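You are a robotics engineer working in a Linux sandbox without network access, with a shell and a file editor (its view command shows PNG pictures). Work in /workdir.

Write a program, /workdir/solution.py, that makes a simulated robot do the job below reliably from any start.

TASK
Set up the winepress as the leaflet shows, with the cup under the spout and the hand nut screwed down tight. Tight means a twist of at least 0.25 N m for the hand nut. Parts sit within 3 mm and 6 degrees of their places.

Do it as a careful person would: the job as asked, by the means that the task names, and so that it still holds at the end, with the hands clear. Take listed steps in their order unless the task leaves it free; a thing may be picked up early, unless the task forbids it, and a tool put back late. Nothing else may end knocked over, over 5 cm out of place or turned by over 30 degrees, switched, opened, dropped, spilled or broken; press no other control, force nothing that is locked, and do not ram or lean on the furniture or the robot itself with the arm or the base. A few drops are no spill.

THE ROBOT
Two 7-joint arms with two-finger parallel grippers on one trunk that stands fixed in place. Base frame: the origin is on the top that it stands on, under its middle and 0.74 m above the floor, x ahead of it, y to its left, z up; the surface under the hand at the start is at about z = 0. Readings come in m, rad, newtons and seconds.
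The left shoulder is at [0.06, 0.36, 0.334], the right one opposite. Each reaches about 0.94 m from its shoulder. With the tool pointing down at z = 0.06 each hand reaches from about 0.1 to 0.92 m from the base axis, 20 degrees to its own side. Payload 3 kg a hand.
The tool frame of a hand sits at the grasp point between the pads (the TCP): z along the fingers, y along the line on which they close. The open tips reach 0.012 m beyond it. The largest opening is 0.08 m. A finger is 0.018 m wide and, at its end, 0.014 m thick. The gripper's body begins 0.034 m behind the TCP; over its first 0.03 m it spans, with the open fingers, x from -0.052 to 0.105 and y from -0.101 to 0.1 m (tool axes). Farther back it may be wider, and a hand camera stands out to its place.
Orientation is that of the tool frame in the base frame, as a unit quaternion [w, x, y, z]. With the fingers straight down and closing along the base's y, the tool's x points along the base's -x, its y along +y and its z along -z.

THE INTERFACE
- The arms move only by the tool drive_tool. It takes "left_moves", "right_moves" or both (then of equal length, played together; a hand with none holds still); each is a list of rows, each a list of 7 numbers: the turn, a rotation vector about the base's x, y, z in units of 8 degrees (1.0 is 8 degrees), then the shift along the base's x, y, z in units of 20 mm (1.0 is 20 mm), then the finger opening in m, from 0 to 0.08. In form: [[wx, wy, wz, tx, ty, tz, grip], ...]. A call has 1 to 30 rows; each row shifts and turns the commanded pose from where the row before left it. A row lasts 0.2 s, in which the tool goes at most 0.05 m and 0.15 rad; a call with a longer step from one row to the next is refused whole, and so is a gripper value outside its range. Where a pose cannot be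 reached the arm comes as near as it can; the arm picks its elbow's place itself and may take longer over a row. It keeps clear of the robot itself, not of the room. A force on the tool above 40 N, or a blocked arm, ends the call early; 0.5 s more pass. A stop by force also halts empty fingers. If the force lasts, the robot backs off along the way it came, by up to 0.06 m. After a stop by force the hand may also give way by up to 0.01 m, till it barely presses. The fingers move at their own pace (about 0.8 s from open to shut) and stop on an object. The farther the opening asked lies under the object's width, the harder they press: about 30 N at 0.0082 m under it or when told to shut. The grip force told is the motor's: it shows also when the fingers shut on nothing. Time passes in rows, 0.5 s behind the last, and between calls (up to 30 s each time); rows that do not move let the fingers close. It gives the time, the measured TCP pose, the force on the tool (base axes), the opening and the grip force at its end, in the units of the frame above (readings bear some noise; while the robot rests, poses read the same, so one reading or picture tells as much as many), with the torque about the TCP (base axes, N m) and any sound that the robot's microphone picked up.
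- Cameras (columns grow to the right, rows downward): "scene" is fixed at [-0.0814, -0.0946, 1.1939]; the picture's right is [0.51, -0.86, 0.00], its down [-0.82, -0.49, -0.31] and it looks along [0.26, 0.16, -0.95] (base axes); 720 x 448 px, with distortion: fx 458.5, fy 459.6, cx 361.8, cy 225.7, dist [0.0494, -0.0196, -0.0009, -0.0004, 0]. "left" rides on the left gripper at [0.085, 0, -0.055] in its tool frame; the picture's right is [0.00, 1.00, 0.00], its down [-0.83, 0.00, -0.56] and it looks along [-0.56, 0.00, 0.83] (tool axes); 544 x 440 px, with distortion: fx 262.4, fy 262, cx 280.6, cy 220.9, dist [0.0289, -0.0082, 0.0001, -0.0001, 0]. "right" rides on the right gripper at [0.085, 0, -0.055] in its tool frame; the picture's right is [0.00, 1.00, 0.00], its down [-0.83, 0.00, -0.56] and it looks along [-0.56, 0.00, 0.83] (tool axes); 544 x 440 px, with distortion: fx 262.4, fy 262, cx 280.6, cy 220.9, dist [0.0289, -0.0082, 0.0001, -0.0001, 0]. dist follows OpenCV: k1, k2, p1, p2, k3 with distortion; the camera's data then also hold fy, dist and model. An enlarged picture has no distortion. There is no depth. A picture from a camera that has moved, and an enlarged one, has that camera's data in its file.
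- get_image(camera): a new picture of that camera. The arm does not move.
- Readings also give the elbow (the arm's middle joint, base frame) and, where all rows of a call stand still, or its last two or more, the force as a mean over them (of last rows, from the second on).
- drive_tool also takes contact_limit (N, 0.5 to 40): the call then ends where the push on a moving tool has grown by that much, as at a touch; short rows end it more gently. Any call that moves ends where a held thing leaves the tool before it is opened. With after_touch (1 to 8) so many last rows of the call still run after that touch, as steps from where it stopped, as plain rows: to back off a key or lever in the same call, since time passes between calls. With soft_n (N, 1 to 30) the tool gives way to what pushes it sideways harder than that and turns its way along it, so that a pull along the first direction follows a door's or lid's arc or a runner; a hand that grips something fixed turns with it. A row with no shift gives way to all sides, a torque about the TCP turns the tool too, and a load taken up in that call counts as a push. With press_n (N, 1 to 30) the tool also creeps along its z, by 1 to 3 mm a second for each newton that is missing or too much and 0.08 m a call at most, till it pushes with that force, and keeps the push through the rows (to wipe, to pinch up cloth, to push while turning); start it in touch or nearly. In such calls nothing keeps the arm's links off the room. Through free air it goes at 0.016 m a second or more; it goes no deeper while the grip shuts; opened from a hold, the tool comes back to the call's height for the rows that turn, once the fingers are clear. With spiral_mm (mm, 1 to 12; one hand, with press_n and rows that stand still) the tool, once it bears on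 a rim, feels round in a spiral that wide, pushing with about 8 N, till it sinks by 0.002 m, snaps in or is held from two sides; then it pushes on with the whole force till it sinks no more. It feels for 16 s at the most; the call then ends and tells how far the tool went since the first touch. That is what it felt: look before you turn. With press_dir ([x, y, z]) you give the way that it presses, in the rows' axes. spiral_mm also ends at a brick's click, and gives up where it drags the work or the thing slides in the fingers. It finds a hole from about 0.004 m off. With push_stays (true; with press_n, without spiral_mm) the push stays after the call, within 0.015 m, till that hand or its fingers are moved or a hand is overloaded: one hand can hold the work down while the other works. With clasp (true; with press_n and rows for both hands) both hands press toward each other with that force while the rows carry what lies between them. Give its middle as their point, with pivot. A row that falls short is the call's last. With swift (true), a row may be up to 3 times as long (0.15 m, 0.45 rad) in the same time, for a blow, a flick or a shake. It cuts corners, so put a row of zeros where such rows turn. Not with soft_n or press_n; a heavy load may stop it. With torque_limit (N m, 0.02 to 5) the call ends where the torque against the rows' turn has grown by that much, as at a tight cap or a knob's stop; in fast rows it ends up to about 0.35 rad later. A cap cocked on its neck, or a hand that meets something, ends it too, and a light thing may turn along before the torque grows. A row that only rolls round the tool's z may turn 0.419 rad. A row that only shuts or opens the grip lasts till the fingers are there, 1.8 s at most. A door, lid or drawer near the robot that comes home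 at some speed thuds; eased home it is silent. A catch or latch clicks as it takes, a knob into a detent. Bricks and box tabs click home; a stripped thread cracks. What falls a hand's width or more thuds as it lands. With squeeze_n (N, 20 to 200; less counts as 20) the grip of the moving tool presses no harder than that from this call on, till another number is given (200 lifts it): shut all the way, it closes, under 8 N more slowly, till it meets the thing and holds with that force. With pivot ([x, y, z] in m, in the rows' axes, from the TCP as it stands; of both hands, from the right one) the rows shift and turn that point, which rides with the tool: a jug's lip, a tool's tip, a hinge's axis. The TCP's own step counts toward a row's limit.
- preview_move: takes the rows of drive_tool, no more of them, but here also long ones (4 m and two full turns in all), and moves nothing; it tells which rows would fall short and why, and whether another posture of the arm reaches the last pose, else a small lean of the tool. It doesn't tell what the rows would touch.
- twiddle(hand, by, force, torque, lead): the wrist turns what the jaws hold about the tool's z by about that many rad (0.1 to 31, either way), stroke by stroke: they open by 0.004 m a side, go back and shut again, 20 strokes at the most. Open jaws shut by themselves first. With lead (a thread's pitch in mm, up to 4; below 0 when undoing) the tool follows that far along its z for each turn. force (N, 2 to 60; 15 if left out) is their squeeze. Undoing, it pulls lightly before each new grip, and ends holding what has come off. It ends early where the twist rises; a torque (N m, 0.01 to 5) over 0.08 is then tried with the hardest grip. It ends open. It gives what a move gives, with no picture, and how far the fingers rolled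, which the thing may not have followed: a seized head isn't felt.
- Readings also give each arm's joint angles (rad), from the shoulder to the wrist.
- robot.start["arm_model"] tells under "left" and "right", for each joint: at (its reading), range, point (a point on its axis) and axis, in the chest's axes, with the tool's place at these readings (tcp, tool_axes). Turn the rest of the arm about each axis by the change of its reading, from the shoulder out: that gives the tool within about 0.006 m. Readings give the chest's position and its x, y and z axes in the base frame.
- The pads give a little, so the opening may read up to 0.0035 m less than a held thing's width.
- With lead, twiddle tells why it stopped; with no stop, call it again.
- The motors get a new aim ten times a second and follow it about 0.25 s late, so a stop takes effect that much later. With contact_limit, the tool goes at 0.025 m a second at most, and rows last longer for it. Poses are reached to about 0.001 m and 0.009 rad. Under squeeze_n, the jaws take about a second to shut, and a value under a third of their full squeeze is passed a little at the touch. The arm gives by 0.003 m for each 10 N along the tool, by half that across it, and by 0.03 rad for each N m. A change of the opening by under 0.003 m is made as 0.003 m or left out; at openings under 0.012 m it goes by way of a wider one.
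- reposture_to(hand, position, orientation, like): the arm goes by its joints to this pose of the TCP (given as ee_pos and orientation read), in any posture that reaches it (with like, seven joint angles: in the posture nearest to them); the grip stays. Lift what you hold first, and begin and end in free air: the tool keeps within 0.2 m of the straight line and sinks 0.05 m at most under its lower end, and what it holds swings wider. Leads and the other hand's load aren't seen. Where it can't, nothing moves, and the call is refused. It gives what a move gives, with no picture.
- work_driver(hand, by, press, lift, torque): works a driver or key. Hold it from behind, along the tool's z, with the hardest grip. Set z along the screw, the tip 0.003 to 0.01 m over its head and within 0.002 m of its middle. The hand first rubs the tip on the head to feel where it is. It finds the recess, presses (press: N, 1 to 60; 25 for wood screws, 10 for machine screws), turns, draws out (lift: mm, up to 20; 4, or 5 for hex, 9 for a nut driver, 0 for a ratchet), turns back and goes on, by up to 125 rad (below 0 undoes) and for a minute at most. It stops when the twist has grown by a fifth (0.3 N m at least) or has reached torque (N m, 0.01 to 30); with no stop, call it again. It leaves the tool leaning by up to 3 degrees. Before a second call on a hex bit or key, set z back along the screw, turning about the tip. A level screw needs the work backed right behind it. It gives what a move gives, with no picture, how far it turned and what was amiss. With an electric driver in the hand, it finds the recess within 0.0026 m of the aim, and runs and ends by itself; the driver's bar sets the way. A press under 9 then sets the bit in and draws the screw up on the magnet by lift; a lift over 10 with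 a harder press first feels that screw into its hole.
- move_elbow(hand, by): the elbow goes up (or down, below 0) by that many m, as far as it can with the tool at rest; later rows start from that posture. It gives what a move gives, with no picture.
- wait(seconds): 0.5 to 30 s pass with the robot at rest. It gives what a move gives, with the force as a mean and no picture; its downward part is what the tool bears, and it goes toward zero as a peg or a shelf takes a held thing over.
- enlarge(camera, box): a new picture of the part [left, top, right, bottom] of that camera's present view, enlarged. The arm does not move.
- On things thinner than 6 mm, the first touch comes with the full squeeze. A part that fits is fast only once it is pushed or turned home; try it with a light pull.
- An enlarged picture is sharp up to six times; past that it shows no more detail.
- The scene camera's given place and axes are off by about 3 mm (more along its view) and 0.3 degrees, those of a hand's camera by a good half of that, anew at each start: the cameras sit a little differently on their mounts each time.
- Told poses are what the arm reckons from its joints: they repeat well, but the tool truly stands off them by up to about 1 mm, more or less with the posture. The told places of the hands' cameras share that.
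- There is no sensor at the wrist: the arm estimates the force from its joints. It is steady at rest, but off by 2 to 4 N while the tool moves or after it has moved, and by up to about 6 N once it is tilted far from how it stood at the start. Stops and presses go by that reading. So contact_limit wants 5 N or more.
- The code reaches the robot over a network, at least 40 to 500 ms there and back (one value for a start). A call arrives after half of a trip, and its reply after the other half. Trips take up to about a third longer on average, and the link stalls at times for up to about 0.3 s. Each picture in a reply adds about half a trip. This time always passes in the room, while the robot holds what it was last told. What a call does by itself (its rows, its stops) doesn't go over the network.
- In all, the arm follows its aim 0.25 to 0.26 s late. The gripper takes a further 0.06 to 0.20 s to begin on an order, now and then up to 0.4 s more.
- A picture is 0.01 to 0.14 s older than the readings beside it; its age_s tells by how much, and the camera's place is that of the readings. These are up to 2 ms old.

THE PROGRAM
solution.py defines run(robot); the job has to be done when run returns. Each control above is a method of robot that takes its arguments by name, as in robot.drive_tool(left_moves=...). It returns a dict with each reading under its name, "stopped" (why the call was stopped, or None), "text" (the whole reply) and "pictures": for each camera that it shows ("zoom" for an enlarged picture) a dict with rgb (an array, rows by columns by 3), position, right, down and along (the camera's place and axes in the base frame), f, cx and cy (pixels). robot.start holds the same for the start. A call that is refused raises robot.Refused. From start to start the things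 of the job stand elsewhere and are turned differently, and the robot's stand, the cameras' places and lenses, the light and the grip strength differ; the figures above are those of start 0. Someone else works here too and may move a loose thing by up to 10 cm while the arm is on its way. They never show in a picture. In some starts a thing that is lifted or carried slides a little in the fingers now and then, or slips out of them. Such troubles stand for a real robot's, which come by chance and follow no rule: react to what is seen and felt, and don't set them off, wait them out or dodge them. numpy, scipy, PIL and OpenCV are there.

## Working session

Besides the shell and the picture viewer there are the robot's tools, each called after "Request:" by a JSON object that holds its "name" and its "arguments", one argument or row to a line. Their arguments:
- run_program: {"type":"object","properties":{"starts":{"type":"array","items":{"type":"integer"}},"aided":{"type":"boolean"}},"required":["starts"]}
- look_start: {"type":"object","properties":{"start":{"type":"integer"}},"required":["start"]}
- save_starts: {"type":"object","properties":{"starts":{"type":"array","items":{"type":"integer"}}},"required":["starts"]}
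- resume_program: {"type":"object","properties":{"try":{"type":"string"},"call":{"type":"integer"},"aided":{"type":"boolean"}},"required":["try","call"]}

Start 0 reads:
t: 0.0
left_ee_pos: [0.4454, 0.3721, 0.3792]
left_orientation: [0.0, 0.0, 1.0, 0.0]
left_contact_force: [0.0, 0.0, 0.0]
left_ft_torque: [0.0, 0.0, 0.0]
left_grip_width: 0.08
left_finger_force: 0.1
left_joint angles: [-0.014, -0.536, -0.016, 2.475, -0.009, 1.203, -0.024]
left_elbow: [-0.0301, 0.3603, 0.6479]
right_ee_pos: [0.5061, -0.0907, 0.4346]
right_orientation: [0.0, 0.0, 1.0, 0.0]
right_contact_force: [0.0, 0.0, 0.0]
right_ft_torque: [0.0, 0.0, 0.0]
right_grip_width: 0.08
right_finger_force: 0.1
right_joint angles: [0.443, -0.131, 0.094, 1.955, 0.012, 1.318, 0.532]
right_elbow: [0.0928, -0.3361, 0.658]
chest position: [-0.0001, 0.0001, 0.3342]
chest axes: [[1.0, 0.0, 0.0], [0.0, 1.0, 0.0], [0.0, 0.0, 1.0]]
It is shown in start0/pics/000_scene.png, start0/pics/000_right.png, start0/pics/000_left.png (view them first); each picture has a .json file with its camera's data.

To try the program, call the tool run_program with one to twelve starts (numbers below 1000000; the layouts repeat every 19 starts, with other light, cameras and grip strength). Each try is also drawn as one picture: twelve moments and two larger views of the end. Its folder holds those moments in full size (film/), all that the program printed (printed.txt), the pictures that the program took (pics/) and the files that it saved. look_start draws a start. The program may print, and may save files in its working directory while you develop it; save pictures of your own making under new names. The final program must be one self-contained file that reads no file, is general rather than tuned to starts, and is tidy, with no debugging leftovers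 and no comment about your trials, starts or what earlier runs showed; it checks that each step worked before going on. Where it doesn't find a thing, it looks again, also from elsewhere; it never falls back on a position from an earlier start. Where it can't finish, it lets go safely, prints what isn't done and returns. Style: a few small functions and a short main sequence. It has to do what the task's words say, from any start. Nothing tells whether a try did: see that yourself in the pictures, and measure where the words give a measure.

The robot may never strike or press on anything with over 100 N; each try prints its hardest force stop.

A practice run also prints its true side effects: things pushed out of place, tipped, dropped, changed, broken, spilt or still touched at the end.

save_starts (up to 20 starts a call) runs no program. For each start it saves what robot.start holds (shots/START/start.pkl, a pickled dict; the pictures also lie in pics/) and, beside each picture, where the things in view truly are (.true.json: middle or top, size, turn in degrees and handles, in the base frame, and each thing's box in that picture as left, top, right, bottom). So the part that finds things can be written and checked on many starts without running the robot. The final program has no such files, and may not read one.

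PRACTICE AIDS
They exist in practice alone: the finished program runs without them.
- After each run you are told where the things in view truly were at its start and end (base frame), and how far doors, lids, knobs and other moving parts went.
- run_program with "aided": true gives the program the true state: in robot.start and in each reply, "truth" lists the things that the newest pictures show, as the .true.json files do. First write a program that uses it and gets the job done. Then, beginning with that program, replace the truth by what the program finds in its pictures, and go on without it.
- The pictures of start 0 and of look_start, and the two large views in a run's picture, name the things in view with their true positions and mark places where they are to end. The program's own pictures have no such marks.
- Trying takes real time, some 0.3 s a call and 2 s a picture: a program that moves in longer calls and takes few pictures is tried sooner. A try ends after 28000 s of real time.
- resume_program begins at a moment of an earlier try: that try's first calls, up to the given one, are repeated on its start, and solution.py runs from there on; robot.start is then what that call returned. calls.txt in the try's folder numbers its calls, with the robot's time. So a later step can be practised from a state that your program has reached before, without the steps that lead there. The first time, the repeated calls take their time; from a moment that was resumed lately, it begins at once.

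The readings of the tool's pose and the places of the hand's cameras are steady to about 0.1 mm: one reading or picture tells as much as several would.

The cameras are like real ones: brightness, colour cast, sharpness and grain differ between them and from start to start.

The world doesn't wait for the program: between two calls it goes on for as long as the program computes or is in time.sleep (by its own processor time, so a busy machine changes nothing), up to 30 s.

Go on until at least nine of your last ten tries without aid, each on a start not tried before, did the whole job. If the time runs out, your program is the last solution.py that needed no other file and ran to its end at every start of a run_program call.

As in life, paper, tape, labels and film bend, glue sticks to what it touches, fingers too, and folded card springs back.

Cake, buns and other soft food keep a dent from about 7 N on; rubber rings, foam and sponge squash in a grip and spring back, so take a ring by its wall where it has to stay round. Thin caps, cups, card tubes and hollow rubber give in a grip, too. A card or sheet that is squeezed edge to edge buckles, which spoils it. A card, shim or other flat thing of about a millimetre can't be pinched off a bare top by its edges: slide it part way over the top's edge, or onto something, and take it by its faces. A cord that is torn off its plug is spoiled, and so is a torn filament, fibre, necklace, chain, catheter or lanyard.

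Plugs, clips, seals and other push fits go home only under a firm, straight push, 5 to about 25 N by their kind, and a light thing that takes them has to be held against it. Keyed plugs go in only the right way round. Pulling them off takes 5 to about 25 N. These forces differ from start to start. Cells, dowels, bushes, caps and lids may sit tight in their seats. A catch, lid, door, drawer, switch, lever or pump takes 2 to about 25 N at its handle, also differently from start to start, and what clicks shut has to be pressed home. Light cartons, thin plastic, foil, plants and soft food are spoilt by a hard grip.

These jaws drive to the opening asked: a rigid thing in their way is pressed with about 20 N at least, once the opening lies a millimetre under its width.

```bash
cd /workdir && ls -laR . | head -60 && cat start0/pics/*.json; nproc; free -g; python3 -c "import cv2, scipy, numpy; print(cv2.__version__, scipy.__version__, numpy.__version__)"; pip list 2>/dev/null
```

```text
.:
total 16
drwxr-xr-x  4 agent agent 4096 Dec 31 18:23 .
drwxr-xr-x 22 root  root  4096 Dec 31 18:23 ..
drwxr-xr-x  2 agent agent 4096 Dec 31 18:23 pics
drwxr-xr-x  3 agent agent 4096 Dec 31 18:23 start0

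./pics:
total 8
drwxr-xr-x 2 agent agent 4096 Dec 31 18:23 .
drwxr-xr-x 4 agent agent 4096 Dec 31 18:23 ..

./start0:
total 12
drwxr-xr-x 3 agent agent 4096 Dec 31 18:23 .
drwxr-xr-x 4 agent agent 4096 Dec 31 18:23 ..
drwxr-xr-x 2 agent agent 4096 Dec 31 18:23 pics

./start0/pics:
total 1020
drwxr-xr-x 2 agent agent   4096 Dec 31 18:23 .
drwxr-xr-x 3 agent agent   4096 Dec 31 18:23 ..
-rw-r--r-- 1 agent agent    274 Jan  1  1970 000_left.json
-rw-r--r-- 1 agent agent 286652 Jan  1  1970 000_left.png
-rw-r--r-- 1 agent agent    275 Jan  1  1970 000_right.json
-rw-r--r-- 1 agent agent 269709 Jan  1  1970 000_right.png
-rw-r--r-- 1 agent agent    280 Jan  1  1970 000_scene.json
-rw-r--r-- 1 agent agent 463173 Jan  1  1970 000_scene.png
{"position": [0.3621, 0.3716, 0.4347], "right": [0.0008, 1.0, 0.0009], "down": [0.8276, -0.0012, 0.5613], "along": [0.5613, 0.0003, -0.8276], "f": 262.4, "cx": 280.6, "cy": 220.9, "fy": 262.0, "dist": [0.0289, -0.0082, 0.0001, -0.0001, 0], "model": "radial", "age_s": 0.091}{"position": [0.4209, -0.0898, 0.4905], "right": [0.0003, 1.0, 0.0008], "down": [0.8273, -0.0007, 0.5618], "along": [0.5618, 0.0005, -0.8273], "f": 262.4, "cx": 280.6, "cy": 220.9, "fy": 262.0, "dist": [0.0289, -0.0082, 0.0001, -0.0001, 0], "model": "radial", "age_s": 0.073}{"position": [-0.0814, -0.0946, 1.1939], "right": [0.5127, -0.8586, 0.0], "down": [-0.8176, -0.4882, -0.3054], "along": [0.2622, 0.1566, -0.9522], "f": 458.5, "cx": 361.8, "cy": 225.7, "fy": 459.6, "dist": [0.0494, -0.0196, -0.0009, -0.0004, 0], "model": "radial", "age_s": 0.082}2
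               total        used        free      shared  buff/cache   available
Mem:               3           0           3           0           0           3
Swap:              0           0           0
4.12.0 1.16.1 2.3.5
```

View /workdir/start0/pics/000_scene.png

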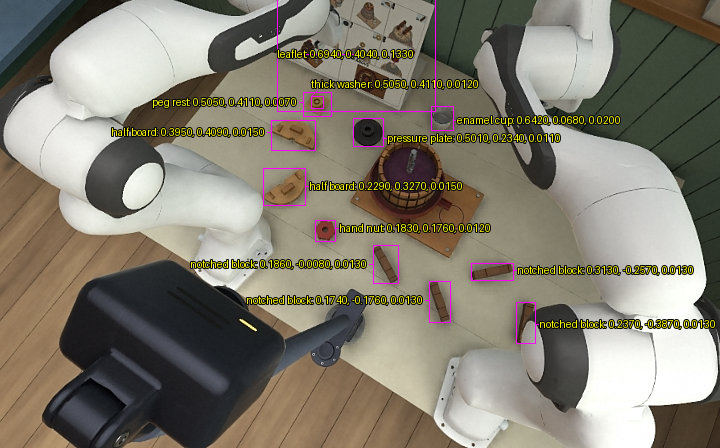

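View /workdir/start0/pics/000_right.png

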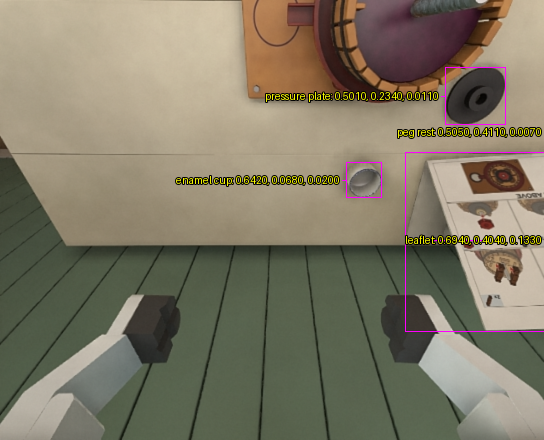

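View /workdir/start0/pics/000_left.png

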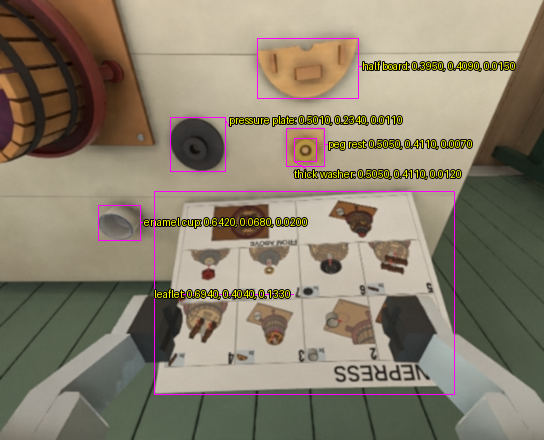

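Request:
{"name": "save_starts", "arguments": {
  "starts": [0,1,2,3,4,5,6,7,8,9,10,11,12,13,14,15,16,17,18]
}}

```text
shots/0: start.pkl, pics/000_scene.true.json, pics/000_right.true.json, pics/000_left.true.json
shots/1: start.pkl, pics/000_scene.true.json, pics/000_right.true.json, pics/000_left.true.json
shots/2: start.pkl, pics/000_scene.true.json, pics/000_right.true.json, pics/000_left.true.json
shots/3: start.pkl, pics/000_scene.true.json, pics/000_right.true.json, pics/000_left.true.json
shots/4: start.pkl, pics/000_scene.true.json, pics/000_right.true.json, pics/000_left.true.json
shots/5: start.pkl, pics/000_scene.true.json, pics/000_right.true.json, pics/000_left.true.json
shots/6: start.pkl, pics/000_scene.true.json, pics/000_right.true.json, pics/000_left.true.json
shots/7: start.pkl, pics/000_scene.true.json, pics/000_right.true.json, pics/000_left.true.json
shots/8: start.pkl, pics/000_scene.true.json, pics/000_right.true.json, pics/000_left.true.json
shots/9: start.pkl, pics/000_scene.true.json, pics/000_right.true.json, pics/000_left.true.json
shots/10: start.pkl, pics/000_scene.true.json, pics/000_right.true.json, pics/000_left.true.json
shots/11: start.pkl, pics/000_scene.true.json, pics/000_right.true.json, pics/000_left.true.json
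shots/12: start.pkl, pics/000_scene.true.json, pics/000_right.true.json, pics/000_left.true.json
shots/13: start.pkl, pics/000_scene.true.json, pics/000_right.true.json, pics/000_left.true.json
shots/14: start.pkl, pics/000_scene.true.json, pics/000_right.true.json, pics/000_left.true.json
shots/15: start.pkl, pics/000_scene.true.json, pics/000_right.true.json, pics/000_left.true.json
shots/16: start.pkl, pics/000_scene.true.json, pics/000_right.true.json, pics/000_left.true.json
shots/17: start.pkl, pics/000_scene.true.json, pics/000_right.true.json, pics/000_left.true.json
shots/18: start.pkl, pics/000_scene.true.json, pics/000_right.true.json, pics/000_left.true.json
```

```bash
cd /workdir && cat shots/0/pics/000_scene.true.json; echo; ls shots/0/pics; python3 -c "
import pickle
d=pickle.load(open('shots/0/start.pkl','rb'))
for k,v in d.items():
    if k=='pictures':
        for c,p in v.items(): print(c,{a:(b if a!='rgb' else b.shape) for a,b in p.items()})
    else: print(k,v)
"
```

```text
{"time_s": 0.0, "things": [{"name": "half board", "centre": [0.229, 0.327, 0.015], "size": [0.133, 0.064, 0.03], "yaw": 161.0, "tilt": 0, "foot_top_z": [0.0, 0.03], "box": [263, 168, 305, 205]}, {"name": "notched block", "centre": [0.237, -0.387, 0.013], "size": [0.1, 0.02, 0.026], "yaw": 15.0, "tilt": 0, "foot_top_z": [0.0, 0.026], "box": [516, 302, 535, 343]}, {"name": "notched block", "centre": [0.174, -0.176, 0.013], "size": [0.1, 0.02, 0.026], "yaw": -133.0, "tilt": 0, "foot_top_z": [0.0, 0.026], "box": [429, 281, 450, 322]}, {"name": "half board", "centre": [0.395, 0.409, 0.015], "size": [0.133, 0.064, 0.03], "yaw": -84.0, "tilt": 0, "foot_top_z": [0.0, 0.03], "box": [271, 120, 315, 150]}, {"name": "notched block", "centre": [0.186, -0.008, 0.013], "size": [0.1, 0.02, 0.026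], "yaw": -121.0, "tilt": 0, "foot_top_z": [0.0, 0.026], "box": [373, 245, 398, 283]}, {"name": "notched block", "centre": [0.313, -0.257, 0.013], "size": [0.1, 0.02, 0.026], "yaw": -47.0, "tilt": 0, "foot_top_z": [0.0, 0.026], "box": [471, 263, 513, 280]}, {"name": "pressure plate", "centre": [0.501, 0.234, 0.011], "size": [0.086, 0.086, 0.021], "yaw": -69.0, "tilt": 0, "foot_top_z": [0.0, 0.021], "box": [353, 118, 383, 146]}, {"name": "thick washer", "centre": [0.505, 0.411, 0.012], "size": [0.036, 0.036, 0.007], "yaw": -87.0, "tilt": 0, "foot_top_z": [0.008, 0.015], "box": [311, 96, 323, 108]}, {"name": "enamel cup", "centre": [0.642, 0.068, 0.02], "size": [0.058, 0.058, 0.04], "yaw": 127.0, "tilt": 0, "foot_top_z": [0.0, 0.04], "box": [431, 106, 453, 130]}, {"name": "hand nut", "centre": [0.183, 0.176, 0.012], "size": [0.057, 0.051, 0.024], "yaw": -128.0, "tilt": 0, "foot_top_z": [0.0, 0.024], "box": [315, 220, 335, 241]}, {"name": "peg rest", "centre": [0.505, 0.411, 0.007], "size": [0.06, 0.06, 0.013], "yaw": -87.0, "tilt": 0, "foot_top_z": [0.0, 0.013], "box": [303, 92, 331, 116]}, {"name": "leaflet", "centre": [0.694, 0.404, 0.133], "size": [0.42, 0.193, 0.265], "yaw": -86.0, "tilt": 0, "foot_top_z": [0.0, 0.265], "box": [277, -1, 435, 111]}]}
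000_left.json
000_left.png
000_left.true.json
000_right.json
000_right.png
000_right.true.json
000_scene.json
000_scene.png
000_scene.true.json
stopped None
text t: 0.0
left_ee_pos: [0.4454, 0.3721, 0.3792]
left_orientation: [0.0, 0.0, 1.0, 0.0]
left_contact_force: [0.0, 0.0, 0.0]
left_ft_torque: [0.0, 0.0, 0.0]
left_grip_width: 0.08
left_finger_force: 0.1
left_joint angles: [-0.014, -0.536, -0.016, 2.475, -0.009, 1.203, -0.024]
left_elbow: [-0.0301, 0.3603, 0.6479]
right_ee_pos: [0.5061, -0.0907, 0.4346]
right_orientation: [0.0, 0.0, 1.0, 0.0]
right_contact_force: [0.0, 0.0, 0.0]
right_ft_torque: [0.0, 0.0, 0.0]
right_grip_width: 0.08
right_finger_force: 0.1
right_joint angles: [0.443, -0.131, 0.094, 1.955, 0.012, 1.318, 0.532]
right_elbow: [0.0928, -0.3361, 0.658]
chest position: [-0.0001, 0.0001, 0.3342]
chest axes: [[1.0, 0.0, 0.0], [0.0, 1.0, 0.0], [0.0, 0.0, 1.0]]
t 0.0
left_ee_pos [0.4454, 0.3721, 0.3792]
left_orientation [0.0, 0.0, 1.0, 0.0]
left_contact_force [0.0, 0.0, 0.0]
left_ft_torque [0.0, 0.0, 0.0]
left_grip_width 0.08
left_finger_force 0.1
left_joint angles [-0.014, -0.536, -0.016, 2.475, -0.009, 1.203, -0.024]
left_elbow [-0.0301, 0.3603, 0.6479]
right_ee_pos [0.5061, -0.0907, 0.4346]
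right_orientation [0.0, 0.0, 1.0, 0.0]
right_contact_force [0.0, 0.0, 0.0]
right_ft_torque [0.0, 0.0, 0.0]
right_grip_width 0.08
right_finger_force 0.1
right_joint angles [0.443, -0.131, 0.094, 1.955, 0.012, 1.318, 0.532]
right_elbow [0.0928, -0.3361, 0.658]
chest position [-0.0001, 0.0001, 0.3342]
chest axes [[1.0, 0.0, 0.0], [0.0, 1.0, 0.0], [0.0, 0.0, 1.0]]
scene {'position': array([-0.0814, -0.0946,  1.1939]), 'right': array([ 0.5127, -0.8586,  0.    ]), 'down': array([-0.8176, -0.4882, -0.3054]), 'along': array([ 0.2622,  0.1566, -0.9522]), 'f': 458.5, 'cx': 361.8, 'cy': 225.7, 'fy': 459.6, 'dist': array([ 0.0494, -0.0196, -0.0009, -0.0004,  0.    ]), 'model': 'radial', 'age_s': 0.082, 'rgb': (448, 720, 3)}
right {'position': array([ 0.4209, -0.0898,  0.4905]), 'right': array([3.e-04, 1.e+00, 8.e-04]), 'down': array([ 8.273e-01, -7.000e-04,  5.618e-01]), 'along': array([ 5.618e-01,  5.000e-04, -8.273e-01]), 'f': 262.4, 'cx': 280.6, 'cy': 220.9, 'fy': 262.0, 'dist': array([ 0.0289, -0.0082,  0.0001, -0.0001,  0.    ]), 'model': 'radial', 'age_s': 0.073, 'rgb': (440, 544, 3)}
left {'position': array([0.3621, 0.3716, 0.4347]), 'right': array([8.e-04, 1.e+00, 9.e-04]), 'down': array([ 0.8276, -0.0012,  0.5613]), 'along': array([ 5.613e-01,  3.000e-04, -8.276e-01]), 'f': 262.4, 'cx': 280.6, 'cy': 220.9, 'fy': 262.0, 'dist': array([ 0.0289, -0.0082,  0.0001, -0.0001,  0.    ]), 'model': 'radial', 'age_s': 0.091, 'rgb': (440, 544, 3)}
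arm_model {'left': {'at': [-0.01344, -0.53529, -0.01553, 2.47558, -0.00838, 1.20183, -0.02426], 'range': [[-2.86234, 2.86234], [-1.72788, 1.72788], [-2.86234, 2.86234], [0.10472, 3.03687], [-2.86234, 2.86234], [-0.57596, 3.12414], [-3.64774, 2.07694]], 'point': [[0.06, 0.36, 0.0], [0.06, 0.36, 0.0], [-0.1012, 0.3578, 0.2718], [-0.0302, 0.3601, 0.3139], [0.3575, 0.3699, 0.2521], [0.3575, 0.3699, 0.2521], [0.4454, 0.372, 0.1451]], 'axis': [[0.0, 0.0, -1.0], [-0.0134, 0.9999, 0.0], [0.51, 0.0068, -0.8601], [-0.0267, 0.9996, -0.0079], [-0.9322, -0.0221, 0.3612], [-0.0237, 0.9997, -0.0001], [0.0005, 0.0001, 1.0]], 'slides': [False, False, False, False, False, False, False], 'tcp': [0.4454, 0.372, 0.0451], 'tool_axes': [[-1.0, 0.0006, 0.0005], [0.0006, 1.0, -0.0001], [-0.0005, -0.0001, -1.0]]}, 'right': {'at': [0.44366, -0.13107, 0.09338, 1.95407, 0.01292, 1.3179, 0.53285], 'range': [[-2.86234, 2.86234], [-1.72788, 1.72788], [-2.86234, 2.86234], [0.10472, 3.03687], [-2.86234, 2.86234], [-0.57596, 3.12414], [-3.64774, 2.07694]], 'point': [[0.06, -0.36, 0.0], [0.06, -0.36, 0.0], [0.0227, -0.3777, 0.3133], [0.093, -0.3358, 0.3241], [0.4304, -0.1355, 0.3079], [0.4304, -0.1355, 0.3079], [0.5062, -0.0907, 0.2009]], 'axis': [[0.0, 0.0, 1.0], [-0.4293, 0.9032, 0.0], [-0.118, -0.0561, 0.9914], [-0.5109, 0.8595, -0.0122], [0.8338, 0.4921, -0.2501], [-0.5082, 0.8612, 0.0002], [-0.0001, 0.0002, -1.0]], 'slides': [False, False, False, False, False, False, False], 'tcp': [0.5062, -0.0907, 0.1009], 'tool_axes': [[-1.0, -0.0003, 0.0001], [-0.0003, 1.0, 0.0002], [-0.0001, 0.0002, -1.0]]}}
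```

```bash
cd /workdir && mkdir -p my && python3 -c "
from PIL import Image
for k,grp in enumerate([range(0,6),range(6,12),range(12,19)]):
    W=Image.new('RGB',(720*2,448*4 if k==2 else 448*3))
    for i,s in enumerate(grp):
        im=Image.open(f'shots/{s}/pics/000_scene.png').convert('RGB')
        W.paste(im,((i%2)*720,(i//2)*448))
    W.save(f'my/scenes{k}.png')
"
```

```text
(no output)
```

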